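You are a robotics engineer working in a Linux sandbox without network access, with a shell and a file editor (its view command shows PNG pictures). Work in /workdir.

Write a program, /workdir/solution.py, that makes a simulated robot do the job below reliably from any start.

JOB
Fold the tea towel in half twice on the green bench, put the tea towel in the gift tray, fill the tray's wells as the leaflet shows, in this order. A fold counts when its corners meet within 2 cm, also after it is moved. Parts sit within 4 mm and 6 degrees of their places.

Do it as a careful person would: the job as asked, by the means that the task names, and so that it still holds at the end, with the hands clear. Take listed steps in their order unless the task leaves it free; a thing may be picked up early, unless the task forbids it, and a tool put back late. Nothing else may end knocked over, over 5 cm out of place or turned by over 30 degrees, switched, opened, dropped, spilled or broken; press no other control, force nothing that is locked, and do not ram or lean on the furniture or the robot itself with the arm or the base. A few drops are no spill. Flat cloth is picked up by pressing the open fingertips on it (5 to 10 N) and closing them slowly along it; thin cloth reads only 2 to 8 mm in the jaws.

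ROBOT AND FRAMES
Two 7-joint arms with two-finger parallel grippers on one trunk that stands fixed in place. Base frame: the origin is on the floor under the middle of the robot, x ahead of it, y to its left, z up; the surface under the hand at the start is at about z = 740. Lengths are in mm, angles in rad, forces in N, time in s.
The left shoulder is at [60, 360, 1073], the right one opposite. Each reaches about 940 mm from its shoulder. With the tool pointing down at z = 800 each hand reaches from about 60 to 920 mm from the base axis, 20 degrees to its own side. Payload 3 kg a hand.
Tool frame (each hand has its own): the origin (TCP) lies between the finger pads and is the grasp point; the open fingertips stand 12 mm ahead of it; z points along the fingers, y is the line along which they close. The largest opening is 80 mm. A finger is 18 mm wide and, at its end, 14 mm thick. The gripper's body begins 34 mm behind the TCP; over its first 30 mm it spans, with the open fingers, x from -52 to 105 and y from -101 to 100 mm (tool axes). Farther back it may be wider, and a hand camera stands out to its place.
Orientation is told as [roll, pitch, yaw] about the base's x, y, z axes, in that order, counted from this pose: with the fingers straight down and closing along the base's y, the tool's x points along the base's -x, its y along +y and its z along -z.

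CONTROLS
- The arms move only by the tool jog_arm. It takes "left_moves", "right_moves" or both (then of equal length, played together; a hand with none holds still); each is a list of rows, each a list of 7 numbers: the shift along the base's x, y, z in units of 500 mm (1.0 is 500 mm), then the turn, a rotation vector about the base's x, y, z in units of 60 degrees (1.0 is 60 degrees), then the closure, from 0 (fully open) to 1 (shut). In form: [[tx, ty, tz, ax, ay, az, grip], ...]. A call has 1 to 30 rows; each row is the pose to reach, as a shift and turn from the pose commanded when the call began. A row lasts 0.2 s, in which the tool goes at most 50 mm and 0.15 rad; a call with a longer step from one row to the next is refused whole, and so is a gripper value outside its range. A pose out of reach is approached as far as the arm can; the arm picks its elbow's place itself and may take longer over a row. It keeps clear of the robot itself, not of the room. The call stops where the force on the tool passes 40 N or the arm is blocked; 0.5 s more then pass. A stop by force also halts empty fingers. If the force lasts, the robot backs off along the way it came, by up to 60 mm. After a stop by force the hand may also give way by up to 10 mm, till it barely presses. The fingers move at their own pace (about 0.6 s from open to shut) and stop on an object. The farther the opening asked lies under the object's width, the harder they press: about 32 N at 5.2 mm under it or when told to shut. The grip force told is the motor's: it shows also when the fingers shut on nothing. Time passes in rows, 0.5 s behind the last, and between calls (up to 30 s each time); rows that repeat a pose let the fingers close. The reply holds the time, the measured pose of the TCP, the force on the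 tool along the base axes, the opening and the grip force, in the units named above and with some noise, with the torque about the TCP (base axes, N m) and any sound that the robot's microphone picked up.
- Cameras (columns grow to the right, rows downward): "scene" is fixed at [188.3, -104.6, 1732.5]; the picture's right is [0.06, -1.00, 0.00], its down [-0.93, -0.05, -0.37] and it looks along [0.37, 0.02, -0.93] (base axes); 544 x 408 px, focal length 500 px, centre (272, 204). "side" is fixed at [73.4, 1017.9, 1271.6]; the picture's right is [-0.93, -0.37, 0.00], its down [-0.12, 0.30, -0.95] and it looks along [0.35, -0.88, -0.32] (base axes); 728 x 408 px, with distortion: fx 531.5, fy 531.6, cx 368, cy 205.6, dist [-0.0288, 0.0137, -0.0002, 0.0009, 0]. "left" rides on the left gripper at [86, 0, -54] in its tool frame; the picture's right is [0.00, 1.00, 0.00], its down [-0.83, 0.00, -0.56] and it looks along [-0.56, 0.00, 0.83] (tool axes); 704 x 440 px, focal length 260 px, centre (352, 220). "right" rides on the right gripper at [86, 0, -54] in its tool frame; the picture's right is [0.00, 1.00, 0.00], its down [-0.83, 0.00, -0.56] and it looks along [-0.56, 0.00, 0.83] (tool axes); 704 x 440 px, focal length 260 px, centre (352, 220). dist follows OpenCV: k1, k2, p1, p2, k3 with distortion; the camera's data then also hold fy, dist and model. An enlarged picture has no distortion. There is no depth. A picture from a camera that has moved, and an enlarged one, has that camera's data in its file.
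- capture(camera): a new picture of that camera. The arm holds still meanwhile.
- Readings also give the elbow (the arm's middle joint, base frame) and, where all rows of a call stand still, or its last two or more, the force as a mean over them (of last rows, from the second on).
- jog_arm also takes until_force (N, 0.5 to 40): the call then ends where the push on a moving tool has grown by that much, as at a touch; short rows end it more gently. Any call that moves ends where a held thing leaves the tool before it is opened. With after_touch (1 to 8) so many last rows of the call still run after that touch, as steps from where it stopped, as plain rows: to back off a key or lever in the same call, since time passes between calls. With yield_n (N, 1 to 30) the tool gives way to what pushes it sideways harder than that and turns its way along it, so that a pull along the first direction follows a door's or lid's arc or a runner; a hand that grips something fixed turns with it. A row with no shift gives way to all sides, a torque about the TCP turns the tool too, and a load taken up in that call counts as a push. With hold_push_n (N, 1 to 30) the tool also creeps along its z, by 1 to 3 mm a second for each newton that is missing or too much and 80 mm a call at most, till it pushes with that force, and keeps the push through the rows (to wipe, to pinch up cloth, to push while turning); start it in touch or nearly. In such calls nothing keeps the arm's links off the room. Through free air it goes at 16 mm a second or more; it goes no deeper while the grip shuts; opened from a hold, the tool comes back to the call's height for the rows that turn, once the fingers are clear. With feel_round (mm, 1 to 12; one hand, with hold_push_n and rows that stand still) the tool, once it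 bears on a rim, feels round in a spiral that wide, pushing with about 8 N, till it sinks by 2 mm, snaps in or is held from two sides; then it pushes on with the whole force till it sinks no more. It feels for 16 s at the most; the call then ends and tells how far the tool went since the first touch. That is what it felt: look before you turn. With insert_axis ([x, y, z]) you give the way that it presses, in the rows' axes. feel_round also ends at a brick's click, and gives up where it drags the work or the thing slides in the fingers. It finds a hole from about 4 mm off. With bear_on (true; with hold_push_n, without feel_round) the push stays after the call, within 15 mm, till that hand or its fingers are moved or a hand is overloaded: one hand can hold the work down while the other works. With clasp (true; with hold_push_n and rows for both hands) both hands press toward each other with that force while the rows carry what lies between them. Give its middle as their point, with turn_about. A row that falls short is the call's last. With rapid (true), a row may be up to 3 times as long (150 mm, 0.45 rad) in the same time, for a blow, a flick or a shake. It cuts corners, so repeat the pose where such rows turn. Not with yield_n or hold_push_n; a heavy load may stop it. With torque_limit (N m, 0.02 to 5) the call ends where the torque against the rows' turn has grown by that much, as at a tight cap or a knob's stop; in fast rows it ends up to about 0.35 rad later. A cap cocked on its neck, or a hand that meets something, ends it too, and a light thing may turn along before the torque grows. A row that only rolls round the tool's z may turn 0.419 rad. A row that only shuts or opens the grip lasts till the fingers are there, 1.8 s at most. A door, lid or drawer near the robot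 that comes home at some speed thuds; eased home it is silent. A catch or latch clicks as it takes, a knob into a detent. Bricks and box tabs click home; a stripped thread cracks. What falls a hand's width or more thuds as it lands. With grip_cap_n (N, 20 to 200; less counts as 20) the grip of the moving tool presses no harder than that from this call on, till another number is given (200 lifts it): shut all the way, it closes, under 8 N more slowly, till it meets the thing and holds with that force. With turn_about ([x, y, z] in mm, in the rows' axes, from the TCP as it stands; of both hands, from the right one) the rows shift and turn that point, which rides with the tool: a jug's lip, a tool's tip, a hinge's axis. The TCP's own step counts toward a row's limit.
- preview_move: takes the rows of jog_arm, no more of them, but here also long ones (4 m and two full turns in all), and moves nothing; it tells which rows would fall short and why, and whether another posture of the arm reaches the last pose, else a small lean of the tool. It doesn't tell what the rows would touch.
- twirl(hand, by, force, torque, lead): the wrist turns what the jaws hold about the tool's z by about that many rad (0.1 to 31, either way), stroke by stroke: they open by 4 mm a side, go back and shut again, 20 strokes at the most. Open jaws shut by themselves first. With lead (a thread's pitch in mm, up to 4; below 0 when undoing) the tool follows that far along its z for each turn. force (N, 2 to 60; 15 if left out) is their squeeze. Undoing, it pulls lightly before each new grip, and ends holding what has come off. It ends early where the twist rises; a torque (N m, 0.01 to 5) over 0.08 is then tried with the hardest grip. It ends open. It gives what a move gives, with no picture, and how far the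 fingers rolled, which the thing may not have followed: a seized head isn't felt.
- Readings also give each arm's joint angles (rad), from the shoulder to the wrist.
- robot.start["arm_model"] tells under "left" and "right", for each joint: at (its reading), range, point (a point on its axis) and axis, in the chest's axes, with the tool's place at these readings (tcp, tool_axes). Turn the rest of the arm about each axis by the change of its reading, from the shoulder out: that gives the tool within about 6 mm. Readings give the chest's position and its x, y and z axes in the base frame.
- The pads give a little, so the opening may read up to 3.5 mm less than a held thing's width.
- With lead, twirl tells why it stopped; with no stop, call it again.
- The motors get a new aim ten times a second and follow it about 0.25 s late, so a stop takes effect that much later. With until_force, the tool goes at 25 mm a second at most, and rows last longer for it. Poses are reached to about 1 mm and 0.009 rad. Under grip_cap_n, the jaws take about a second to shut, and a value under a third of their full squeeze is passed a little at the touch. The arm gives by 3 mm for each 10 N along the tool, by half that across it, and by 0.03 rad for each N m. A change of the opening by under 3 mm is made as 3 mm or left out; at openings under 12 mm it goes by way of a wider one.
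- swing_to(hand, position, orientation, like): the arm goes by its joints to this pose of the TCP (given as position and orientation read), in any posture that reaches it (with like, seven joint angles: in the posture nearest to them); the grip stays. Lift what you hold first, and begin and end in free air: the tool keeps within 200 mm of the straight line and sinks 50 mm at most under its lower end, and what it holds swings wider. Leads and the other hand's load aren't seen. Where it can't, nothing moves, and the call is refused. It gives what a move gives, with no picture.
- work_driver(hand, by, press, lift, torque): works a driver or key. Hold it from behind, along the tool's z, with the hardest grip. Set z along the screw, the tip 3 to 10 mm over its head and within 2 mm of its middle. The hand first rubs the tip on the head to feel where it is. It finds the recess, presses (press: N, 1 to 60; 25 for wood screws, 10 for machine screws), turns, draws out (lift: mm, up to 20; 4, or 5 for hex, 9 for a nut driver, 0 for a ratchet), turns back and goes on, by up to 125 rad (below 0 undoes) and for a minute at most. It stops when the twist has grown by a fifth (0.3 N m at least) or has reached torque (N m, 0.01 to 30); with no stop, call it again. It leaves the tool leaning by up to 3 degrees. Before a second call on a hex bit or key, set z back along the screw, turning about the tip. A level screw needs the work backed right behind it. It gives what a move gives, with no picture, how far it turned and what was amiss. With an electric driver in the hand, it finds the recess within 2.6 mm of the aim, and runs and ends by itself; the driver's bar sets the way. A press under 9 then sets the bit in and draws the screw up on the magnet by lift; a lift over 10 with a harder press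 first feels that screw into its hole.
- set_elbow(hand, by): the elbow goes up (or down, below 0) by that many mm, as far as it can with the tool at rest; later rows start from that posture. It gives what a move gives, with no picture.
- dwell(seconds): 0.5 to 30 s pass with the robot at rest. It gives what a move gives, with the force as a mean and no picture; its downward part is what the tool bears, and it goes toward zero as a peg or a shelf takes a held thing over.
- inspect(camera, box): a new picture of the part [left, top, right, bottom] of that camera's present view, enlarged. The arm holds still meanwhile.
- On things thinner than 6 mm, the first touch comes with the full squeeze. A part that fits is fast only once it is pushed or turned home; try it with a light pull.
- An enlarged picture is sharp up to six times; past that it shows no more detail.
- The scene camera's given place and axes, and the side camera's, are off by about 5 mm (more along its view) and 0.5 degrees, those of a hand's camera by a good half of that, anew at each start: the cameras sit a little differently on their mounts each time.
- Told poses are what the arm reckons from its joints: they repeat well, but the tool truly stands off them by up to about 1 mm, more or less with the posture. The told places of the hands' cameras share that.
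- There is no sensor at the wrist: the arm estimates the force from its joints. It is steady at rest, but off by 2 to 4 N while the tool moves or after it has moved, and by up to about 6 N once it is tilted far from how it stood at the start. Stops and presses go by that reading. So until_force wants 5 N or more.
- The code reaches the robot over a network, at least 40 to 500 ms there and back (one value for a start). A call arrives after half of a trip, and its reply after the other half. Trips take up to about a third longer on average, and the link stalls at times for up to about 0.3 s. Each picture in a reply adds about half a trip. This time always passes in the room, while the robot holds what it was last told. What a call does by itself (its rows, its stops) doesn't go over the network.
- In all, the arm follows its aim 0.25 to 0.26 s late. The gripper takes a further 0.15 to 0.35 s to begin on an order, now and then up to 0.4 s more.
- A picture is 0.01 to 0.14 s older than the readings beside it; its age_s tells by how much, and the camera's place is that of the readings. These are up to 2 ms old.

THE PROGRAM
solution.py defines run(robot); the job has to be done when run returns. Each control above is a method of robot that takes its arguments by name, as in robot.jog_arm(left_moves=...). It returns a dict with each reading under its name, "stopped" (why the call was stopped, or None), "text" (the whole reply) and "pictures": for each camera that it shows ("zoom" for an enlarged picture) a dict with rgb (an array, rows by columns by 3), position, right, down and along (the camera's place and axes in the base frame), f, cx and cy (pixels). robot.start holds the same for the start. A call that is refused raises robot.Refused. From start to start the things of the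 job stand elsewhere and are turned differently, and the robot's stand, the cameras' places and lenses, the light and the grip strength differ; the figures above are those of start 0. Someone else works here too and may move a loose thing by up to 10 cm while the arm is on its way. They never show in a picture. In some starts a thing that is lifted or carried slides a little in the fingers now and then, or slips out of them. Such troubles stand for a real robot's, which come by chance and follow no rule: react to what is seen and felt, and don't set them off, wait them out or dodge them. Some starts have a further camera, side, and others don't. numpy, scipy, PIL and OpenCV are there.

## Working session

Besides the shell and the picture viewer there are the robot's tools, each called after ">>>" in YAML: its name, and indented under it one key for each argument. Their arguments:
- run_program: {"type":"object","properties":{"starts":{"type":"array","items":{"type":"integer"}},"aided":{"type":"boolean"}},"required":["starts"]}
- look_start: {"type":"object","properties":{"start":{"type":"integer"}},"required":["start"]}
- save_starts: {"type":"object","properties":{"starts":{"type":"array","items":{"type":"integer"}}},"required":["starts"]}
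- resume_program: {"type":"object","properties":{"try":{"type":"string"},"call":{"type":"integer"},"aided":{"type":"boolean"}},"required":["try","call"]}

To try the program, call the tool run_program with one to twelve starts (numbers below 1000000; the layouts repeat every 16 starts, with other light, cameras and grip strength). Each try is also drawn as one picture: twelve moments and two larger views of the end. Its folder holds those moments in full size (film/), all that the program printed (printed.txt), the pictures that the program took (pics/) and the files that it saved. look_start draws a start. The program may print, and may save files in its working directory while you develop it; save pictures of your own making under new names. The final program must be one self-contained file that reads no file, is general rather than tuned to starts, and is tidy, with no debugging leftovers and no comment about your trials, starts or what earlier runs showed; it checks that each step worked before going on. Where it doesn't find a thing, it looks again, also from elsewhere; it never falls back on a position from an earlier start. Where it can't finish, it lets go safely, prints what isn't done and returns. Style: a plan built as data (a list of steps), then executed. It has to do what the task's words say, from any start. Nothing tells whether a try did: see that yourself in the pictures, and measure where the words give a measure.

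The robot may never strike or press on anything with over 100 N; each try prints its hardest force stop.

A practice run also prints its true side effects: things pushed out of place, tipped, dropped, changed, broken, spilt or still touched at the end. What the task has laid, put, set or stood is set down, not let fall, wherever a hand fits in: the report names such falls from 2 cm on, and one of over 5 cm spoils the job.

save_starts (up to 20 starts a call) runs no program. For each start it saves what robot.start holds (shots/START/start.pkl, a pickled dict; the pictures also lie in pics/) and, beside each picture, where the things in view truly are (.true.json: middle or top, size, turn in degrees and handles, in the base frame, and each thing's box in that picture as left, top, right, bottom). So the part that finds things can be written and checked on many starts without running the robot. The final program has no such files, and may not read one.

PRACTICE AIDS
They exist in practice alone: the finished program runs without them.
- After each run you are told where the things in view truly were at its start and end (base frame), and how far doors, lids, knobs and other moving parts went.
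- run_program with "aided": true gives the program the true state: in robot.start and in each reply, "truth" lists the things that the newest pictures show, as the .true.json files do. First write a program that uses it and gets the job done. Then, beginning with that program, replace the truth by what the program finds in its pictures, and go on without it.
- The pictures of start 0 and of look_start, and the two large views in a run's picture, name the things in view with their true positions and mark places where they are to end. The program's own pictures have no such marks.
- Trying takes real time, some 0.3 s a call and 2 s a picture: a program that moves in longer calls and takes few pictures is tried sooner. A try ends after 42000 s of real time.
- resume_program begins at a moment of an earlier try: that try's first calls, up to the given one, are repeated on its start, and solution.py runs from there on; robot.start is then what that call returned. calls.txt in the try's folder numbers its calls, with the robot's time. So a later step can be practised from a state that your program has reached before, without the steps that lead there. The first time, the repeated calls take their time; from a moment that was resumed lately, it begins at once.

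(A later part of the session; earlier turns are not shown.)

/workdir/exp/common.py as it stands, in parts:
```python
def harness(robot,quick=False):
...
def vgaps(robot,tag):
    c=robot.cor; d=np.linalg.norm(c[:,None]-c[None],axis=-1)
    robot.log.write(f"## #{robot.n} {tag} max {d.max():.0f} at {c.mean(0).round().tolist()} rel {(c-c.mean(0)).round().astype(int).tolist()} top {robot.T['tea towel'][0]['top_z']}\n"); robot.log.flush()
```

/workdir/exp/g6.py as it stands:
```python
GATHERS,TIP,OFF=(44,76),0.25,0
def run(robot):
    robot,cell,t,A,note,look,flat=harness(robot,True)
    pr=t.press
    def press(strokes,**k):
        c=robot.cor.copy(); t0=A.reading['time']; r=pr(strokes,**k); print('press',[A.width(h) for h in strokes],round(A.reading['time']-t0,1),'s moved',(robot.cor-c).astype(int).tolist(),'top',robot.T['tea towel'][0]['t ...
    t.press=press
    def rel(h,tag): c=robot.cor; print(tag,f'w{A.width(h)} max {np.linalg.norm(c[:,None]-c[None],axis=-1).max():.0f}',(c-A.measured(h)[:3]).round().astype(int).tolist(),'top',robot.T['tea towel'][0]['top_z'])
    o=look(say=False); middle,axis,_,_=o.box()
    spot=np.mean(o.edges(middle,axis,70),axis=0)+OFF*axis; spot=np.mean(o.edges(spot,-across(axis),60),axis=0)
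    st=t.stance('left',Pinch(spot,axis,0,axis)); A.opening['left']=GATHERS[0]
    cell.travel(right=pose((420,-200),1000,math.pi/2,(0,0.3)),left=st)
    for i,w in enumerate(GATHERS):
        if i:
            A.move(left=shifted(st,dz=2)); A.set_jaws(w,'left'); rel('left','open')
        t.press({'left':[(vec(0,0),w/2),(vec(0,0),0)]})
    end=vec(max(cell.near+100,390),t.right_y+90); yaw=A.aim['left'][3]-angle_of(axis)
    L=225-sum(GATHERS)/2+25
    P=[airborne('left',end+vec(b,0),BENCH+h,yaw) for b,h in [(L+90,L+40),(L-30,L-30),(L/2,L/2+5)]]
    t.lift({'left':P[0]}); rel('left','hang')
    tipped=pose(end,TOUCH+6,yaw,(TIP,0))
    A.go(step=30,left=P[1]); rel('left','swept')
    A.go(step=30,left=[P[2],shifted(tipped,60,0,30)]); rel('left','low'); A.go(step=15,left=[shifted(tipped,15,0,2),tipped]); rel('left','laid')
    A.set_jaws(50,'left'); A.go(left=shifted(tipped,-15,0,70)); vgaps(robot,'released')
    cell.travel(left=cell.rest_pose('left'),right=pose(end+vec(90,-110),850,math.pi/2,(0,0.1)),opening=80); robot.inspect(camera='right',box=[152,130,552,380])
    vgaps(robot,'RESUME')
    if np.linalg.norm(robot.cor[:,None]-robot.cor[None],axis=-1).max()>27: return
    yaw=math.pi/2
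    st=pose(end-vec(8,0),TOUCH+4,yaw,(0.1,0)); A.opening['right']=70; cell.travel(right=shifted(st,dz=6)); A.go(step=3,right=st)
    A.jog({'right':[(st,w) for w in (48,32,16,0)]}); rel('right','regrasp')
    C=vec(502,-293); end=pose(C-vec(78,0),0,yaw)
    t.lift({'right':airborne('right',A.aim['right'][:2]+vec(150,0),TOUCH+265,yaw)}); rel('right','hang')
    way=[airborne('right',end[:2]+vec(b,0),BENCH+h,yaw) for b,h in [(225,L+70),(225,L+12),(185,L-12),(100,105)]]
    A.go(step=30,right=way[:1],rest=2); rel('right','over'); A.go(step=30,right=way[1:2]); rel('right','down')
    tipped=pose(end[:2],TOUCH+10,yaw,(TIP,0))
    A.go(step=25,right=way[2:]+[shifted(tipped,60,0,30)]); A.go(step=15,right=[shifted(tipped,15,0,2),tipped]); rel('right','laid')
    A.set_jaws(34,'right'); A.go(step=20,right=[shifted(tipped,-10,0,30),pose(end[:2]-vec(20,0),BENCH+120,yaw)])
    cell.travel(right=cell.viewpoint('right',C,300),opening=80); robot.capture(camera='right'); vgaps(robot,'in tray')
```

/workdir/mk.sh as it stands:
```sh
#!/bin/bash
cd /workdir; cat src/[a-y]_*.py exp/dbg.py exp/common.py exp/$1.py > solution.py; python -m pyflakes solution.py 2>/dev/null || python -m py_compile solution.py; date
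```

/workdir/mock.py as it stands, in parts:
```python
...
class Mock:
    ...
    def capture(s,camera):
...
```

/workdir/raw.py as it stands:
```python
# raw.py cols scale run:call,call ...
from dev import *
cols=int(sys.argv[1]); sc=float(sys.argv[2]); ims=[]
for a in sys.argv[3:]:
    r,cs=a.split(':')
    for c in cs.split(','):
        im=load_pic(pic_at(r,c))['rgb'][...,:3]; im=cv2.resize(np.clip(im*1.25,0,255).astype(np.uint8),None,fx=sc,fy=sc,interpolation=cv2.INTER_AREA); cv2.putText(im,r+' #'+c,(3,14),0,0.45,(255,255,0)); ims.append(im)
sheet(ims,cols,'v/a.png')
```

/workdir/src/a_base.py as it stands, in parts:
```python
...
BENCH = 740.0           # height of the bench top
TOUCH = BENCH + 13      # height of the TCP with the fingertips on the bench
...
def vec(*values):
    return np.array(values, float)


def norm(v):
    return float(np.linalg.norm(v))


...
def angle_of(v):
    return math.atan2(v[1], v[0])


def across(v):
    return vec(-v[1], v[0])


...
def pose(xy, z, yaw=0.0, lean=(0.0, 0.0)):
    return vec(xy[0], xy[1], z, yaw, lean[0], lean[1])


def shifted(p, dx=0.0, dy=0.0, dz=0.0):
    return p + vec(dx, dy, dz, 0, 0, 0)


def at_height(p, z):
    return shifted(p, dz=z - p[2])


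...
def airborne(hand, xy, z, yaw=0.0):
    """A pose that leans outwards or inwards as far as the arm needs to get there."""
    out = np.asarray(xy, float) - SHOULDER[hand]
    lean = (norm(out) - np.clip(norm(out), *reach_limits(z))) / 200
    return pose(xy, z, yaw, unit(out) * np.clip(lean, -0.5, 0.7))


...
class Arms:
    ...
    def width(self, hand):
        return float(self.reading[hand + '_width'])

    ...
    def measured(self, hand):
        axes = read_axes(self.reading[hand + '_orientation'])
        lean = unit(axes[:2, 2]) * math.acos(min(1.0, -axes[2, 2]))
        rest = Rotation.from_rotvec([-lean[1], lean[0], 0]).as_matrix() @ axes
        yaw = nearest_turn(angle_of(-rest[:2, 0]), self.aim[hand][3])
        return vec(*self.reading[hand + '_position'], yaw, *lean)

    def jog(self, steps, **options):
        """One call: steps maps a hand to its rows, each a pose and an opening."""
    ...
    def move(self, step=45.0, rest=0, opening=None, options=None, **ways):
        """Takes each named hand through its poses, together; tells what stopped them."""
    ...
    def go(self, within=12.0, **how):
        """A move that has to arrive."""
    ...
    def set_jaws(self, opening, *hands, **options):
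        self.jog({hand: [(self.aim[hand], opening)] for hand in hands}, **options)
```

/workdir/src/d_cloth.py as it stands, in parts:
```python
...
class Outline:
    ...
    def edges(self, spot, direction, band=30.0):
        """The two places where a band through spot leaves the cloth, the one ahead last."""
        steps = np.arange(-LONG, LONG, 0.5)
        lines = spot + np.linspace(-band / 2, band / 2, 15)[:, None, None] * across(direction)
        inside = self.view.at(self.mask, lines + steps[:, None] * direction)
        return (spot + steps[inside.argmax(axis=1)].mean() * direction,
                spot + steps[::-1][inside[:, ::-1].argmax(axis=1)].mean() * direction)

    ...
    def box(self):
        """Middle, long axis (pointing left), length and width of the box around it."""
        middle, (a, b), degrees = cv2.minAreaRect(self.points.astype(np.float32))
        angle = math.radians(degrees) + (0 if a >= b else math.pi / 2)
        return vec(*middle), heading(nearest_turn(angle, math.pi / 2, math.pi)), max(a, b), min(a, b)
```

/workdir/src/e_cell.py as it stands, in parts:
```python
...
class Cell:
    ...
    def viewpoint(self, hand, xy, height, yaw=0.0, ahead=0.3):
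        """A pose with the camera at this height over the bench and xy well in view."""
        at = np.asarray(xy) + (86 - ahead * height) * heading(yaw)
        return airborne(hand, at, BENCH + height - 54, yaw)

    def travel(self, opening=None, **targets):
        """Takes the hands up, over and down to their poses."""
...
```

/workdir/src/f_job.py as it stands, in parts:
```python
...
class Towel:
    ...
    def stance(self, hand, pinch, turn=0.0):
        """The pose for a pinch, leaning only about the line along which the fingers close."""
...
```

```bash
cd /workdir; for r in 038 039; do grep '^##' runs/${r}_start22/log.txt | cut -c1-220; echo; done; python raw.py 2 0.8 $(for r in 038 039; do echo ${r}_start22:$(grep -E "^[0-9]+ (inspect)" runs/${r}_start22/log.txt | cut -d' ' -f1 | paste -sd,); done)
```

```text
## #4 press [2.8] 3.8 s moved [[0, 26, 0], [1, 33, 2], [2, -34, 2], [0, -26, 3]] top 775.0
## #6 open w52.1 max 402 [[69, -203, -18], [73, -195, -12], [76, 192, -16], [68, 199, -15]] top 782.0
## #7 press [3.1] 4.0 s moved [[-1, 15, 0], [0, 18, 0], [1, -20, 0], [-3, -13, 0]] top 787.0
## #8 hang w3.1 max 58 [[-10, -67, -209], [-24, -55, -196], [30, -74, -189], [8, -59, -213]] top 999.0
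## #9 swept w3.1 max 51 [[89, -68, -153], [53, -50, -155], [80, -77, -155], [103, -62, -153]] top 927.0
## #10 low w3.1 max 47 [[183, -70, -44], [147, -57, -46], [173, -82, -45], [194, -63, -44]] top 814.0
## #11 laid w3.4 max 39 [[195, -59, -16], [163, -49, -17], [180, -74, -15], [202, -53, -14]] top 786.0
## #13 released max 39 at [614.0, 91.0, 742.0] rel [[10, 0, 0], [-22, 10, -1], [-4, -16, 0], [17, 6, 2]] top 772.0
## #15 RESUME max 39 at [614.0, 91.0, 742.0] rel [[10, 0, 0], [-22, 10, -1], [-4, -16, 0], [17, 6, 2]] top 772.0

## #4 press [2.5] 7.2 s moved [[3, 16, 0], [3, 18, 0], [3, -19, 1], [4, -16, 1]] top 777.0
## #6 open w76.2 max 422 [[72, -213, -18], [75, -209, -14], [77, 206, -16], [72, 209, -17]] top 771.0
## #7 press [3.4] 2.8 s moved [[-2, 27, 0], [-1, 31, 1], [-3, -32, 1], [-5, -27, 2]] top 788.0
## #8 hang w3.1 max 45 [[-2, -66, -210], [-16, -61, -196], [25, -69, -191], [17, -37, -215]] top 1002.0
## #9 swept w3.1 max 61 [[94, -66, -158], [50, -60, -158], [84, -70, -158], [104, -34, -156]] top 931.0
## #10 low w3.1 max 48 [[183, -65, -43], [151, -60, -47], [174, -67, -41], [193, -36, -44]] top 817.0
## #11 laid w3.4 max 48 [[196, -68, -14], [164, -63, -18], [185, -68, -12], [205, -39, -14]] top 787.0
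## #13 released max 48 at [616.0, 90.0, 744.0] rel [[8, -8, 1], [-24, -3, -3], [-2, -9, 2], [18, 21, 0]] top 762.0
## #15 RESUME max 48 at [616.0, 90.0, 744.0] rel [[8, -8, 1], [-24, -3, -3], [-2, -9, 2], [18, 21, 0]] top 762.0
```

View /workdir/v/a.png

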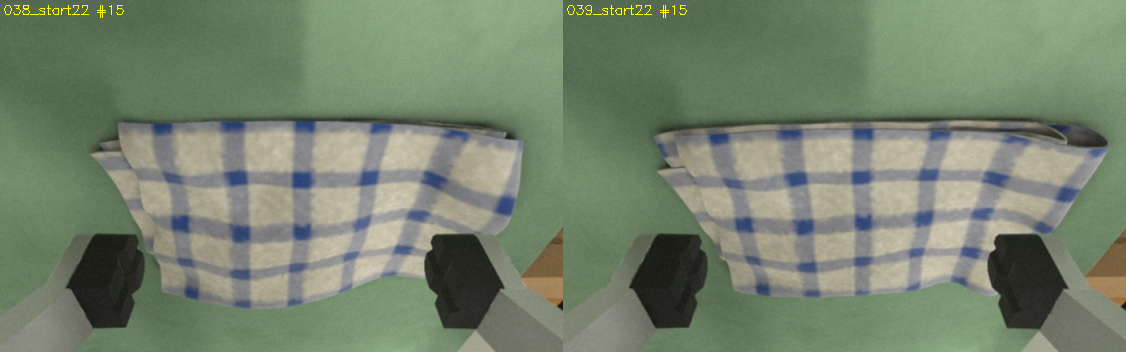

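```bash
cd /workdir && python - <<'E'
s=open('exp/g6.py').read()
i=s.index("    st=t.stance('left'"); j=s.index("    end=vec(max(cell.near+100")
s=s[:i]+'''    edge=o.edges(spot,-across(axis),60)[1]+25*across(axis)
    st=pose(edge,TOUCH+5,angle_of(axis)-math.pi/2-math.pi); A.opening['left']=72
    cell.travel(right=pose((420,-200),1000,math.pi/2,(0,0.3)),left=st)
    t.press({'left':[(vec(0,0),36),(vec(0,0),0)]})
    A.move(step=20,left=shifted(st,dz=UP),rest=1); rel('left','up')
    A.set_jaws(70,'left'); rel('left','open'); robot.inspect(camera='left',box=[152,130,552,380])
    mid=pose(spot,TOUCH+DOWN,st[3]); A.go(step=20,left=[at_height(mid,st[2]+UP),mid]); robot.inspect(camera='left',box=[152,30,552,380])
    c=robot.cor.copy(); A.jog({'left':[(mid,w) for w in (45,20,0)]}); print('moved',(robot.cor-c).astype(int).tolist()); rel('left','clamped')
'''+s[j:]
s=s.replace(s.split('\n')[0],'UP,DOWN,TIP,OFF=2,5,0.25,0')
s=s.replace("L=225-sum(GATHERS)/2+25","L=195")
s=s.replace("""A.go(step=15,left=[shifted(tipped,15,0,2),tipped]); rel('left','laid')""","""A.go(step=15,left=[shifted(tipped,35,0,4),shifted(tipped,28,0,0)]); rel('left','touch')
    t.press({'left':[(vec(-d,0),0) for d in (7,14,21,28)]},push=5,settle=1); rel('left','laid')""")
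s=s.replace("""A.go(step=15,right=[shifted(tipped,15,0,2),tipped]); rel('right','laid')""","""A.go(step=15,right=[shifted(tipped,25,0,4),shifted(tipped,20,0,0)]); rel('right','touch')
    t.press({'right':[(vec(-d,0),0) for d in (7,14,20)]},push=5,settle=1); rel('right','laid')""")
open('exp/g7.py','w').write(s)
E
./mk.sh g7
```

```text
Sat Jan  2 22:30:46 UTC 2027
```

>>> resume_program:
  try: "034_start22"
  call: 149
  aided: true

```text
start 22: the program crashed; ended at 384 s after 12 calls; force stops 0; side effects: gt towel is still touched; picture: runs/040_start22/film.png
truly, at the start (base frame, mm): tea towel middle [489.0, 156.0, 758.0], its own corners [[401.0, 120.0, 741.0], [460.0, 44.0, 741.0], [519.0, 269.0, 741.0], [532.0, 320.0, 741.0]], 28% lying open; green bench top [695.0, -50.0, 740.0], turned 90.0 degrees; gift tray top [500.0, -293.0, 744.0], turned 90.0 degrees; copper cup middle [791.0, -47.0, 770.0], turned 67.0 degrees; copper cup middle [595.0, -81.0, 770.0], turned 21.0 degrees; tea tin middle [729.0, -365.0, 775.0], turned -179.0 degrees; pocket flask middle [743.0, -196.0, 820.0], turned 31.0 degrees; gift tray middle [500.0, -330.0, 757.0], turned -90.0 degrees
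truly, at the end (base frame, mm): tea towel middle [597.0, 225.0, 811.0], its own corners [[618.0, 122.0, 741.0], [624.0, 127.0, 746.0], [687.0, 272.0, 742.0], [682.0, 274.0, 741.0]], 17% lying open; green bench top [695.0, -50.0, 740.0], turned 90.0 degrees; gift tray top [500.0, -293.0, 744.0], turned 90.0 degrees; copper cup middle [791.0, -47.0, 770.0], turned 67.0 degrees; copper cup middle [595.0, -81.0, 770.0], turned 21.0 degrees; tea tin middle [729.0, -365.0, 775.0], turned -179.0 degrees; pocket flask middle [743.0, -196.0, 820.0], turned 31.0 degrees; gift tray middle [500.0, -330.0, 757.0], turned -90.0 degrees
Traceback (most recent call last):
  File "solution.py", line 1088, in run
    t.lift({'left':P[0]}); rel('left','hang')
    ~~~~~~^^^^^^^^^^^^^^^
  File "solution.py", line 648, in lift
    self.arms.go(step=40, rest=2, within=25, **{hand: [rises[hand], starts[hand]] for hand in starts})
    ~~~~~~~~~~~~^^^^^^^^^^^^^^^^^^^^^^^^^^^^^^^^^^^^^^^^^^^^^^^^^^^^^^^^^^^^^^^^^^^^^^^^^^^^^^^^^^^^^^
  File "solution.py", line 185, in go
    raise Trouble(f'the {hand} hand stayed {miss:.0f} mm short: {stopped}')
<run_path>.Trouble: the left hand stayed 143 mm short: None
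```

```bash
cd /workdir && sed -i '1s/.*/UP,DOWN,TIP,OFF=45,28,0.25,0/' exp/g7.py && ./mk.sh g7
```

```text
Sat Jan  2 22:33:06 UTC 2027
```

>>> resume_program:
  try: "034_start22"
  call: 149
  aided: true

```text
start 22: the program crashed; ended at 379 s after 12 calls; force stops 0; side effects: gt towel is still touched; picture: runs/041_start22/film.png
truly, at the start (base frame, mm): tea towel middle [489.0, 156.0, 758.0], its own corners [[401.0, 120.0, 741.0], [460.0, 44.0, 741.0], [519.0, 269.0, 741.0], [532.0, 320.0, 741.0]], 28% lying open; green bench top [695.0, -50.0, 740.0], turned 90.0 degrees; gift tray top [500.0, -293.0, 744.0], turned 90.0 degrees; copper cup middle [791.0, -47.0, 770.0], turned 67.0 degrees; copper cup middle [595.0, -81.0, 770.0], turned 21.0 degrees; tea tin middle [729.0, -365.0, 775.0], turned -179.0 degrees; pocket flask middle [743.0, -196.0, 820.0], turned 31.0 degrees; gift tray middle [500.0, -330.0, 757.0], turned -90.0 degrees
truly, at the end (base frame, mm): tea towel middle [611.0, 217.0, 813.0], its own corners [[649.0, 111.0, 741.0], [654.0, 115.0, 747.0], [703.0, 248.0, 742.0], [699.0, 251.0, 741.0]], 17% lying open; green bench top [695.0, -50.0, 740.0], turned 90.0 degrees; gift tray top [500.0, -293.0, 744.0], turned 90.0 degrees; copper cup middle [791.0, -47.0, 770.0], turned 67.0 degrees; copper cup middle [595.0, -81.0, 770.0], turned 21.0 degrees; tea tin middle [729.0, -365.0, 775.0], turned -179.0 degrees; pocket flask middle [743.0, -196.0, 820.0], turned 31.0 degrees; gift tray middle [500.0, -330.0, 757.0], turned -90.0 degrees
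Traceback (most recent call last):
  File "solution.py", line 1088, in run
    t.lift({'left':P[0]}); rel('left','hang')
    ~~~~~~^^^^^^^^^^^^^^^
  File "solution.py", line 648, in lift
    self.arms.go(step=40, rest=2, within=25, **{hand: [rises[hand], starts[hand]] for hand in starts})
    ~~~~~~~~~~~~^^^^^^^^^^^^^^^^^^^^^^^^^^^^^^^^^^^^^^^^^^^^^^^^^^^^^^^^^^^^^^^^^^^^^^^^^^^^^^^^^^^^^^
  File "solution.py", line 185, in go
    raise Trouble(f'the {hand} hand stayed {miss:.0f} mm short: {stopped}')
<run_path>.Trouble: the left hand stayed 138 mm short: None
```

```bash
cd /workdir && cat > two.sh <<'E'
#!/bin/bash
# two.sh cols scale runs...
cd /workdir; c=$1; s=$2; shift 2; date; a=""
for r in "$@"; do d=$(basename $(ls -d runs/${r}_start* | head -1)); echo == $d; grep '^##' runs/$d/log.txt | cut -c4-200; l=$(grep -E "^[0-9]+ (inspect)" runs/$d/log.txt | cut -d' ' -f1 | paste -sd,); [ -n "$l" ] && a="$a $d:$l"; done
[ -n "$a" ] && python raw.py $c $s $a
E
chmod +x two.sh; ./two.sh 3 0.65 040 041
```

```text
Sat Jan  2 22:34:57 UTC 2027
== 040_start22
#5 press [4.5] 4.2 s moved [[28, 38, 0], [29, 40, 0], [22, -35, 0], [22, -35, 0]] top 774.0
#6 up w4.5 max 375 [[55, -183, -18], [58, -179, -14], [41, 191, -17], [35, 191, -18]] top 778.0
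#7 open w70.3 max 376 [[55, -183, -18], [58, -179, -14], [40, 191, -17], [35, 192, -18]] top 770.0
#11 moved [[-2, -2, 0], [-3, -2, 0], [-3, -4, 0], [-3, -4, 0]]
#11 clamped w3.6 max 374 [[107, -186, -18], [109, -182, -14], [91, 186, -16], [86, 187, -18]] top 784.0
== 041_start22
#5 press [4.5] 4.1 s moved [[27, 37, 0], [28, 39, 0], [22, -36, 0], [23, -36, 0]] top 774.0
#6 up w4.5 max 358 [[51, -181, -60], [54, -176, -56], [46, 177, -59], [41, 177, -60]] top 820.0
#7 open w70.3 max 359 [[50, -181, -60], [54, -177, -56], [46, 177, -59], [40, 178, -60]] top 797.0
#11 moved [[0, 0, 0], [0, 0, 0], [-1, 0, 0], [0, 0, 0]]
#11 clamped w3.1 max 359 [[106, -181, -38], [108, -177, -34], [100, 177, -38], [94, 178, -38]] top 801.0
```

View /workdir/v/a.png

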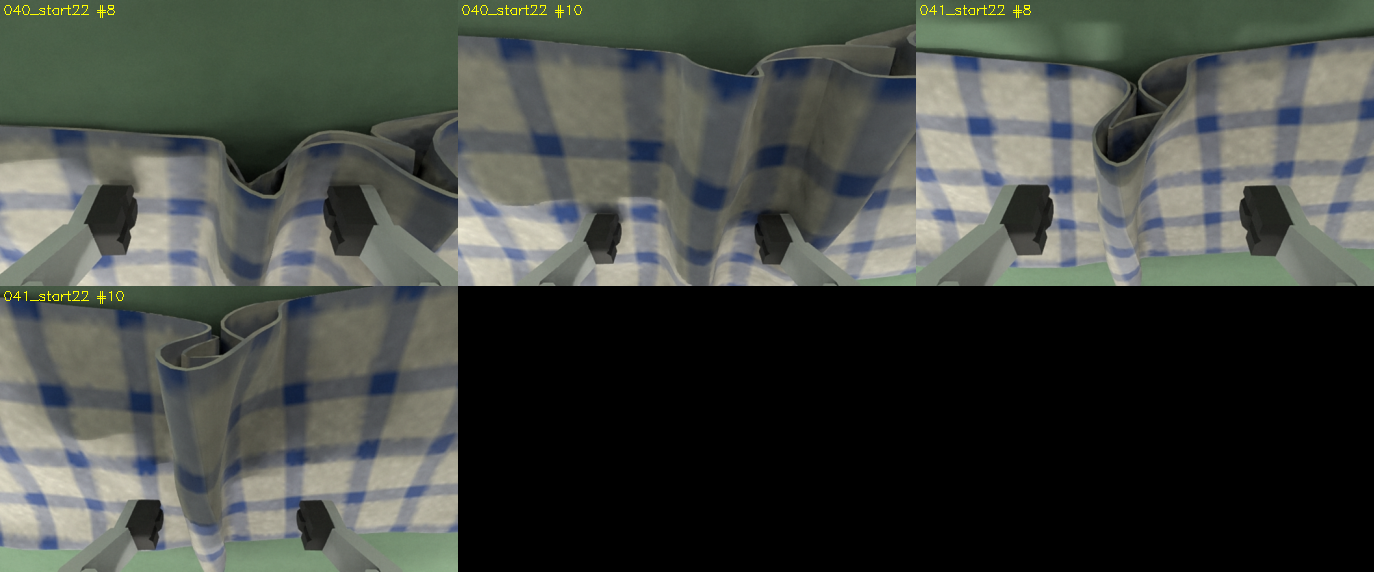

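```bash
cd /workdir && cat >> exp/common.py <<'E'
def spy_press(robot,t):
    pr=t.press; A=t.arms
    def press(strokes,**k):
        c=robot.cor.copy(); t0=A.reading['time']; r=pr(strokes,**k); print('press',[A.width(h) for h in strokes],round(A.reading['time']-t0,1),'s moved',(robot.cor-c).astype(int).tolist(),'top',robot.T['tea towel'][0]['top_z']); return r
    t.press=press
    def rel(h,tag): c=robot.cor; print(tag,f'w{A.width(h)} max {np.linalg.norm(c[:,None]-c[None],axis=-1).max():.0f}',(c-A.measured(h)[:3]).round().astype(int).tolist(),'top',robot.T['tea towel'][0]['top_z'])
    return rel
E
cat > exp/g8.py <<'E'
W2,W4,IN=64,72,20
def run(robot):
    robot,cell,t,A,note,look,flat=harness(robot,True); rel=spy_press(robot,t); H='right'
    zoom=lambda:robot.inspect(camera=H,box=[102,90,602,400])
    def take_end(o,w):
        middle,axis,L,_=o.box(); centre=np.mean(o.edges(middle-axis*(L/2-45),across(axis)),axis=0); spot=o.edges(centre,axis)[0]+IN*axis
        cell.travel(opening=w,right=pose(spot,TOUCH+7,angle_of(axis))); t.press({H:[(vec(0,0),w/2),(vec(0,0),0)]}); zoom()
    take_end(look(say=False),W2)
    q=vec(cell.near+180,t.right_y); yaw=math.pi/2
    at=lambda d,h:airborne(H,q+vec(0,d),BENCH+h,yaw)
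    here=A.aim[H]; A.go(step=40,rest=2,right=[airborne(H,here[:2]+vec(0,110),BENCH+230,yaw),at(-20,490),at(-60,470)]); rel(H,'hang')
    A.go(step=30,right=[at(30,405),at(265,200)]); rel(H,'half'); robot.capture(camera='left')
    A.go(step=30,right=[at(170,190),at(100,150),at(50,85)],rest=1); rel(H,'near'); zoom()
    P=robot.cor[2:,:2].mean(0); final=pose(P+vec(-80,IN),TOUCH+12,yaw)
    A.go(step=20,right=[shifted(final,0,6,25),final],rest=1); rel(H,'down'); zoom()
    t.press({H:[(vec(0,0),W2/2),(vec(0,0),W2+2)]},push=5); A.move(right=shifted(A.aim[H],dz=50)); A.opening[H]=80
    o=look(q+vec(0,110),say=False); vgaps(robot,'fold2 box '+str(np.round(o.box()[2:]))); A.move(right=shifted(A.aim[H],dz=5)); vgaps(robot,'RESUME')
    take_end(o,W4); A.move(step=20,rest=1,right=shifted(A.aim[H],0,10,50)); rel(H,'up'); zoom()
    C=vec(502,-293); end=C-vec(95,0); yaw=0
    at=lambda d,h:airborne(H,end+vec(d,0),BENCH+h,yaw)
    here=A.aim[H]; A.go(step=40,rest=2,right=[airborne(H,here[:2]+vec(0,60),BENCH+290,here[3]),at(200,290)]); rel(H,'over')
    A.go(step=30,right=[at(200,225),at(100,120),at(20,45),at(0,30)]); rel(H,'laid'); zoom()
    t.press({H:[(vec(0,0),W4/2),(vec(0,0),W4)]},push=5); A.move(right=shifted(A.aim[H],dz=70)); A.opening[H]=80
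    cell.travel(right=cell.viewpoint(H,C,260)); zoom(); vgaps(robot,'in tray')
E
./mk.sh g8
```

```text
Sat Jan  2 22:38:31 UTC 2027
```

>>> resume_program:
  try: "034_start22"
  call: 149
  aided: true

```text
start 22: the program crashed; ended at 374 s after 7 calls; force stops 0; side effects: gt towel is still touched; picture: runs/042_start22/film.png
truly, at the start (base frame, mm): tea towel middle [489.0, 156.0, 758.0], its own corners [[401.0, 120.0, 741.0], [460.0, 44.0, 741.0], [519.0, 269.0, 741.0], [532.0, 320.0, 741.0]], 28% lying open; green bench top [695.0, -50.0, 740.0], turned 90.0 degrees; gift tray top [500.0, -293.0, 744.0], turned 90.0 degrees; copper cup middle [791.0, -47.0, 770.0], turned 67.0 degrees; copper cup middle [595.0, -81.0, 770.0], turned 21.0 degrees; tea tin middle [729.0, -365.0, 775.0], turned -179.0 degrees; pocket flask middle [743.0, -196.0, 820.0], turned 31.0 degrees; gift tray middle [500.0, -330.0, 757.0], turned -90.0 degrees
truly, at the end (base frame, mm): tea towel middle [504.0, 129.0, 922.0], its own corners [[535.0, 94.0, 1059.0], [531.0, 100.0, 1061.0], [573.0, 66.0, 742.0], [552.0, 48.0, 741.0]], 10% lying open; green bench top [695.0, -50.0, 740.0], turned 90.0 degrees; gift tray top [500.0, -293.0, 744.0], turned 90.0 degrees; copper cup middle [791.0, -47.0, 770.0], turned 67.0 degrees; copper cup middle [595.0, -81.0, 770.0], turned 21.0 degrees; tea tin middle [729.0, -365.0, 775.0], turned -179.0 degrees; pocket flask middle [743.0, -196.0, 820.0], turned 31.0 degrees
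Traceback (most recent call last):
  File "solution.py", line 1085, in run
    A.go(step=30,right=[at(30,405),at(265,200)]); rel(H,'half'); robot.capture(camera='left')
    ~~~~^^^^^^^^^^^^^^^^^^^^^^^^^^^^^^^^^^^^^^^^
  File "solution.py", line 185, in go
    raise Trouble(f'the {hand} hand stayed {miss:.0f} mm short: {stopped}')
<run_path>.Trouble: the right hand stayed 270 mm short: None
```

```bash
cd /workdir && ./two.sh 3 0.65 042
```

```text
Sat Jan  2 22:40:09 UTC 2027
== 042_start22
#4 press [9.0] 3.0 s moved [[-25, 1, 0], [-25, 2, -2], [0, -2, 1], [0, -2, 0]] top 765.0
#6 hang w5.9 max 376 [[22, -30, -59], [20, -24, -54], [62, -12, -415], [48, -6, -428]] top 1213.0
```

View /workdir/v/a.png

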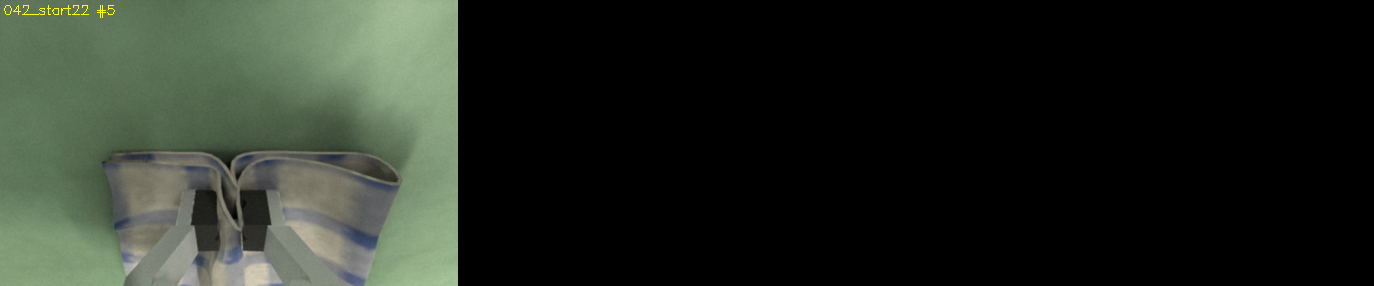

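```bash
cd /workdir; ls; tail -30 runs/042_start22/log.txt | cut -c1-400; cat exp/g8.py
```

```text
__pycache__
circ.py
common.py
data
dev.py
exp
kin.py
lg.sh
lk.py
lk2.py
mk.sh
mock.py
pics
raw.py
runs
sh.py
shots
show.sh
solution.py
src
start0
th.py
tp.py
tq.py
tv.py
two.sh
v
0 start harness t=354  | l [379 660 1079] F[-0 0 -1] w40.6 | r [418 -331 1078] F[-1 -2 -2] w39.5
      [605 53 741] [608 55 745] [610 507 742] [604 507 741] open 0.51 top 754.0
1 jog_arm look>overview>travel t=358  | l [447 284 1106] F[-1 1 -0] w80.1 | r [419 -331 1078] F[-1 -2 -0] w39.5
2 capture look>overview>outline
3 jog_arm take_end>travel t=363  | l [447 285 1106] F[-1 -0 0] w80.1 | r [533 76 760] F[-1 -0 0] w63.6
4 jog_arm take_end>press>press t=366  | l [447 285 1106] F[-1 -0 0] w80.1 | r [535 77 755] F[1 -1 7] w9.0
      [580 54 741] [583 56 743] [610 505 743] [604 505 741] open 0.47 top 765.0
## #4 press [9.0] 3.0 s moved [[-25, 1, 0], [-25, 2, -2], [0, -2, 1], [0, -2, 0]] top 765.0
5 inspect take_end
6 jog_arm  t=372  | l [447 285 1106] F[-0 1 0] w80.1 | r [508 -1 1208] F[-1 -1 -0] w5.9
      [530 -31 1149] [528 -25 1154] [571 -13 793] [557 -7 780] open 0.08 top 1213.0
## #6 hang w5.9 max 376 [[22, -30, -59], [20, -24, -54], [62, -12, -415], [48, -6, -428]] top 1213.0
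7 jog_arm  t=374  | l [447 285 1106] F[1 -0 -0] w80.1 | r [508 120 1116] F[-0 -1 0] w5.9 REACH right hand out of reach, approached as far as the arm can: row 6 (row 6: the arm would meet the other arm; short by 15.0 mm and 0.017 rad)
      [534 93 1058] [531 100 1060] [573 66 742] [552 48 741] open 0.1 top 1121.0
W2,W4,IN=64,72,20
def run(robot):
    robot,cell,t,A,note,look,flat=harness(robot,True); rel=spy_press(robot,t); H='right'
    zoom=lambda:robot.inspect(camera=H,box=[102,90,602,400])
    def take_end(o,w):
        middle,axis,L,_=o.box(); centre=np.mean(o.edges(middle-axis*(L/2-45),across(axis)),axis=0); spot=o.edges(centre,axis)[0]+IN*axis
        cell.travel(opening=w,right=pose(spot,TOUCH+7,angle_of(axis))); t.press({H:[(vec(0,0),w/2),(vec(0,0),0)]}); zoom()
    take_end(look(say=False),W2)
    q=vec(cell.near+180,t.right_y); yaw=math.pi/2
    at=lambda d,h:airborne(H,q+vec(0,d),BENCH+h,yaw)
    here=A.aim[H]; A.go(step=40,rest=2,right=[airborne(H,here[:2]+vec(0,110),BENCH+230,yaw),at(-20,490),at(-60,470)]); rel(H,'hang')
    A.go(step=30,right=[at(30,405),at(265,200)]); rel(H,'half'); robot.capture(camera='left')
    A.go(step=30,right=[at(170,190),at(100,150),at(50,85)],rest=1); rel(H,'near'); zoom()
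    P=robot.cor[2:,:2].mean(0); final=pose(P+vec(-80,IN),TOUCH+12,yaw)
    A.go(step=20,right=[shifted(final,0,6,25),final],rest=1); rel(H,'down'); zoom()
    t.press({H:[(vec(0,0),W2/2),(vec(0,0),W2+2)]},push=5); A.move(right=shifted(A.aim[H],dz=50)); A.opening[H]=80
    o=look(q+vec(0,110),say=False); vgaps(robot,'fold2 box '+str(np.round(o.box()[2:]))); A.move(right=shifted(A.aim[H],dz=5)); vgaps(robot,'RESUME')
    take_end(o,W4); A.move(step=20,rest=1,right=shifted(A.aim[H],0,10,50)); rel(H,'up'); zoom()
    C=vec(502,-293); end=C-vec(95,0); yaw=0
    at=lambda d,h:airborne(H,end+vec(d,0),BENCH+h,yaw)
    here=A.aim[H]; A.go(step=40,rest=2,right=[airborne(H,here[:2]+vec(0,60),BENCH+290,here[3]),at(200,290)]); rel(H,'over')
    A.go(step=30,right=[at(200,225),at(100,120),at(20,45),at(0,30)]); rel(H,'laid'); zoom()
    t.press({H:[(vec(0,0),W4/2),(vec(0,0),W4)]},push=5); A.move(right=shifted(A.aim[H],dz=70)); A.opening[H]=80
    cell.travel(right=cell.viewpoint(H,C,260)); zoom(); vgaps(robot,'in tray')
```

```bash
cd /workdir; wc -l src/*.py; cat src/a_base.py src/e_cell.py
```

```text
  188 src/a_base.py
  124 src/b_see.py
  106 src/c_parts.py
   89 src/d_cloth.py
   45 src/e_cell.py
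  273 src/f_job.py
  173 src/h_pack.py
  998 total
"""Fold the tea towel twice, lay it in the gift tray and fill the tray's wells.

Lengths are in mm and angles in rad, in the base frame.  A pose is the vector
[x, y, z, yaw, lean_x, lean_y]: the hand is turned by yaw about the vertical
and its fingers then swing from straight down towards (lean_x, lean_y).
"""
import math
from collections import namedtuple

import cv2
import numpy as np
from scipy import ndimage, optimize, signal
from scipy.spatial.transform import Rotation

HANDS = ('left', 'right')
SHOULDER = {'left': np.array([60.0, 360.0]), 'right': np.array([60.0, -360.0])}
BENCH = 740.0           # height of the bench top
TOUCH = BENCH + 13      # height of the TCP with the fingertips on the bench
REACH = 765.0           # from the shoulder, fingers straight down on the bench
WRIST_TRAVEL = 2.65     # to either side of its middle
FINGERS_DOWN = np.diag([-1.0, 1.0, -1.0])


class Trouble(Exception):
    """A step did not have the effect that it should have."""


# ---------------------------------------------------------------- geometry

def vec(*values):
    return np.array(values, float)


def norm(v):
    return float(np.linalg.norm(v))


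def unit(v):
    return np.asarray(v, float) / max(norm(v), 1e-9)


def heading(angle):
    return vec(math.cos(angle), math.sin(angle))


def angle_of(v):
    return math.atan2(v[1], v[0])


def across(v):
    return vec(-v[1], v[0])


def nearest_turn(angle, to, period=2 * math.pi):
    return angle + period * round((to - angle) / period)


def pose(xy, z, yaw=0.0, lean=(0.0, 0.0)):
    return vec(xy[0], xy[1], z, yaw, lean[0], lean[1])


def shifted(p, dx=0.0, dy=0.0, dz=0.0):
    return p + vec(dx, dy, dz, 0, 0, 0)


def at_height(p, z):
    return shifted(p, dz=z - p[2])


def tool_axes(p):
    turn = Rotation.from_rotvec([p[5], -p[4], 0]) * Rotation.from_rotvec([0, 0, p[3]])
    return turn.as_matrix() @ FINGERS_DOWN


def read_axes(orientation):
    return Rotation.from_euler('xyz', orientation).as_matrix() @ FINGERS_DOWN


def reach_limits(z):
    """How near to and far from its shoulder a hand gets at this height, fingers straight down."""
    return (np.interp(z, [760, 830, 980, 1100], [250, 325, 325, 200]),
            np.interp(z, [900, 1100, 1250, 1350], [REACH, 735, 665, 595]))


def within_reach(hand, p):
    out = p[:2] - SHOULDER[hand]
    nearest, farthest = reach_limits(p[2])
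    return nearest - 25 < norm(out) - 170 * p[4:] @ unit(out) < farthest + 5


def airborne(hand, xy, z, yaw=0.0):
    """A pose that leans outwards or inwards as far as the arm needs to get there."""
    out = np.asarray(xy, float) - SHOULDER[hand]
    lean = (norm(out) - np.clip(norm(out), *reach_limits(z))) / 200
    return pose(xy, z, yaw, unit(out) * np.clip(lean, -0.5, 0.7))


def easy_yaw(hand, xy):
    """The yaw that has the wrist in the middle of its travel."""
    return angle_of(np.asarray(xy)[:2] - SHOULDER[hand]) + (-0.785 if hand == 'left' else 0.785)


# ---------------------------------------------------------------- the robot

class Arms:
    """Moves the hands along poses and keeps their latest readings."""

    def __init__(self, robot):
        self.robot = robot
        self.reading = dict(robot.start)
        self.aim = {hand: pose((0, 0), 0) for hand in HANDS}
        self.aim = {hand: self.measured(hand) for hand in HANDS}
        self.opening = {hand: 80.0 if self.width(hand) > 40 else 0.0 for hand in HANDS}

    def width(self, hand):
        return float(self.reading[hand + '_width'])

    def force(self, hand):
        return np.array(self.reading[hand + '_ft_force'], float)

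    def measured(self, hand):
        axes = read_axes(self.reading[hand + '_orientation'])
        lean = unit(axes[:2, 2]) * math.acos(min(1.0, -axes[2, 2]))
        rest = Rotation.from_rotvec([-lean[1], lean[0], 0]).as_matrix() @ axes
        yaw = nearest_turn(angle_of(-rest[:2, 0]), self.aim[hand][3])
        return vec(*self.reading[hand + '_position'], yaw, *lean)

    def jog(self, steps, **options):
        """One call: steps maps a hand to its rows, each a pose and an opening."""
        moves = {}
        for hand, rows in steps.items():
            start = self.aim[hand]
            back = tool_axes(start).T
            moves[hand + '_moves'] = [
                [*map(float, (p[:3] - start[:3]) / 500),
                 *map(float, Rotation.from_matrix(tool_axes(p) @ back).as_rotvec() / (math.pi / 3)),
                 float(np.clip(1 - opening / 80, 0, 1))]
                for p, opening in rows]
        reply = self.robot.jog_arm(**moves, **options)
        self.reading.update(reply)
        cut_short = reply['stopped'] or 'hold_push_n' in options or 'out of reach' in reply['text']
        for hand, rows in steps.items():
            self.aim[hand], self.opening[hand] = rows[-1][0].copy(), rows[-1][1]
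            here = self.measured(hand)
            if 'hold_push_n' in options:
                self.aim[hand] = shifted(here, dz=-0.3 * max(0.0, self.force(hand)[2]))
            elif cut_short or norm(here[:3] - self.aim[hand][:3]) > 8:
                self.aim[hand] = here
        return reply['stopped']

    def move(self, step=45.0, rest=0, opening=None, options=None, **ways):
        """Takes each named hand through its poses, together; tells what stopped them."""
        ways = {hand: [self.aim[hand], *np.atleast_2d(way)] for hand, way in ways.items()}
        rows = {hand: [] for hand in ways}
        for leg in range(1, len(next(iter(ways.values())))):
            spans = [way[leg] - way[leg - 1] for way in ways.values()]
            count = max(math.ceil(max(norm(s[:3]) / step, (abs(s[3]) + norm(s[4:])) / 0.14, 1))
                        for s in spans)
            for hand, span in zip(ways, spans):
                rows[hand] += [ways[hand][leg - 1] + span * (i + 1) / count for i in range(count)]
        for hand in rows:
            width = self.opening[hand] if opening is None else opening
            rows[hand] = [(p, width) for p in rows[hand] + rows[hand][-1:] * rest]
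        while any(rows.values()):
            count = min(30, *(self.rows_in_one_call(hand, rows[hand]) for hand in rows))
            stopped = self.jog({hand: rows[hand][:count] for hand in rows}, **(options or {}))
            if stopped:
                return stopped
            rows = {hand: rows[hand][count:] for hand in rows}
            if any(r and norm(r[0][0][:3] - self.aim[hand][:3]) > 49 for hand, r in rows.items()):
                return 'out of reach'
        return None

    def rows_in_one_call(self, hand, rows):
        turned = [abs(p[3] - self.aim[hand][3]) > 2.6 for p, _ in rows]
        return turned.index(True) if any(turned) else len(rows)

    def go(self, within=12.0, **how):
        """A move that has to arrive."""
        stopped = self.move(**how)
        for hand in HANDS:
            if hand in how:
                miss = norm(self.measured(hand)[:3] - np.atleast_2d(how[hand])[-1][:3])
                if miss > within:
                    raise Trouble(f'the {hand} hand stayed {miss:.0f} mm short: {stopped}')

    def set_jaws(self, opening, *hands, **options):
        self.jog({hand: [(self.aim[hand], opening)] for hand in hands}, **options)


# ---------------------------------------------------------------- the job

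OUTWARDS = {'left': vec(0, 1), 'right': vec(0, -1)}


class Cell:
    """The robot at its bench: what is known of the place, and how to look at it."""

    def __init__(self, robot):
        self.robot, self.arms = robot, Arms(robot)
        self.cast = {hand: None for hand in HANDS}
        self.mount = {hand: np.zeros(6) for hand in HANDS}
        self.near = self.left_edge = self.right_edge = None

    def picture(self, hand):
        data = self.robot.capture(camera=hand)['pictures'][hand]
        picture = Picture(data, self.arms.width(hand), self.cast[hand], self.mount[hand])
        self.cast[hand] = picture.cast
        return picture

    def rest_pose(self, hand):
        return pose((380, 660) if hand == 'left' else (420, -330), 1080)

    def viewpoint(self, hand, xy, height, yaw=0.0, ahead=0.3):
        """A pose with the camera at this height over the bench and xy well in view."""
        at = np.asarray(xy) + (86 - ahead * height) * heading(yaw)
        return airborne(hand, at, BENCH + height - 54, yaw)

    def travel(self, opening=None, **targets):
        """Takes the hands up, over and down to their poses."""
        ways = {}
        for hand, target in targets.items():
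            here = self.arms.aim[hand]
            z = max(min(here[2], 1000), min(target[2], 1000), BENCH + 100)
            ways[hand] = [at_height(here, max(z, here[2])), at_height(target, max(z, target[2])), target]
        self.arms.go(rest=1, opening=opening, **ways)

    def survey(self):
        self.arms.go(left=pose((370, 450), 1150, 0, (-0.12, 0)),
                     right=pose((370, -170), 1150, 0, (-0.12, 0)), opening=80, rest=1)
        pictures = [self.picture(hand) for hand in HANDS]
        self.near, self.left_edge, self.right_edge = find_bench(pictures)
        return pictures
```

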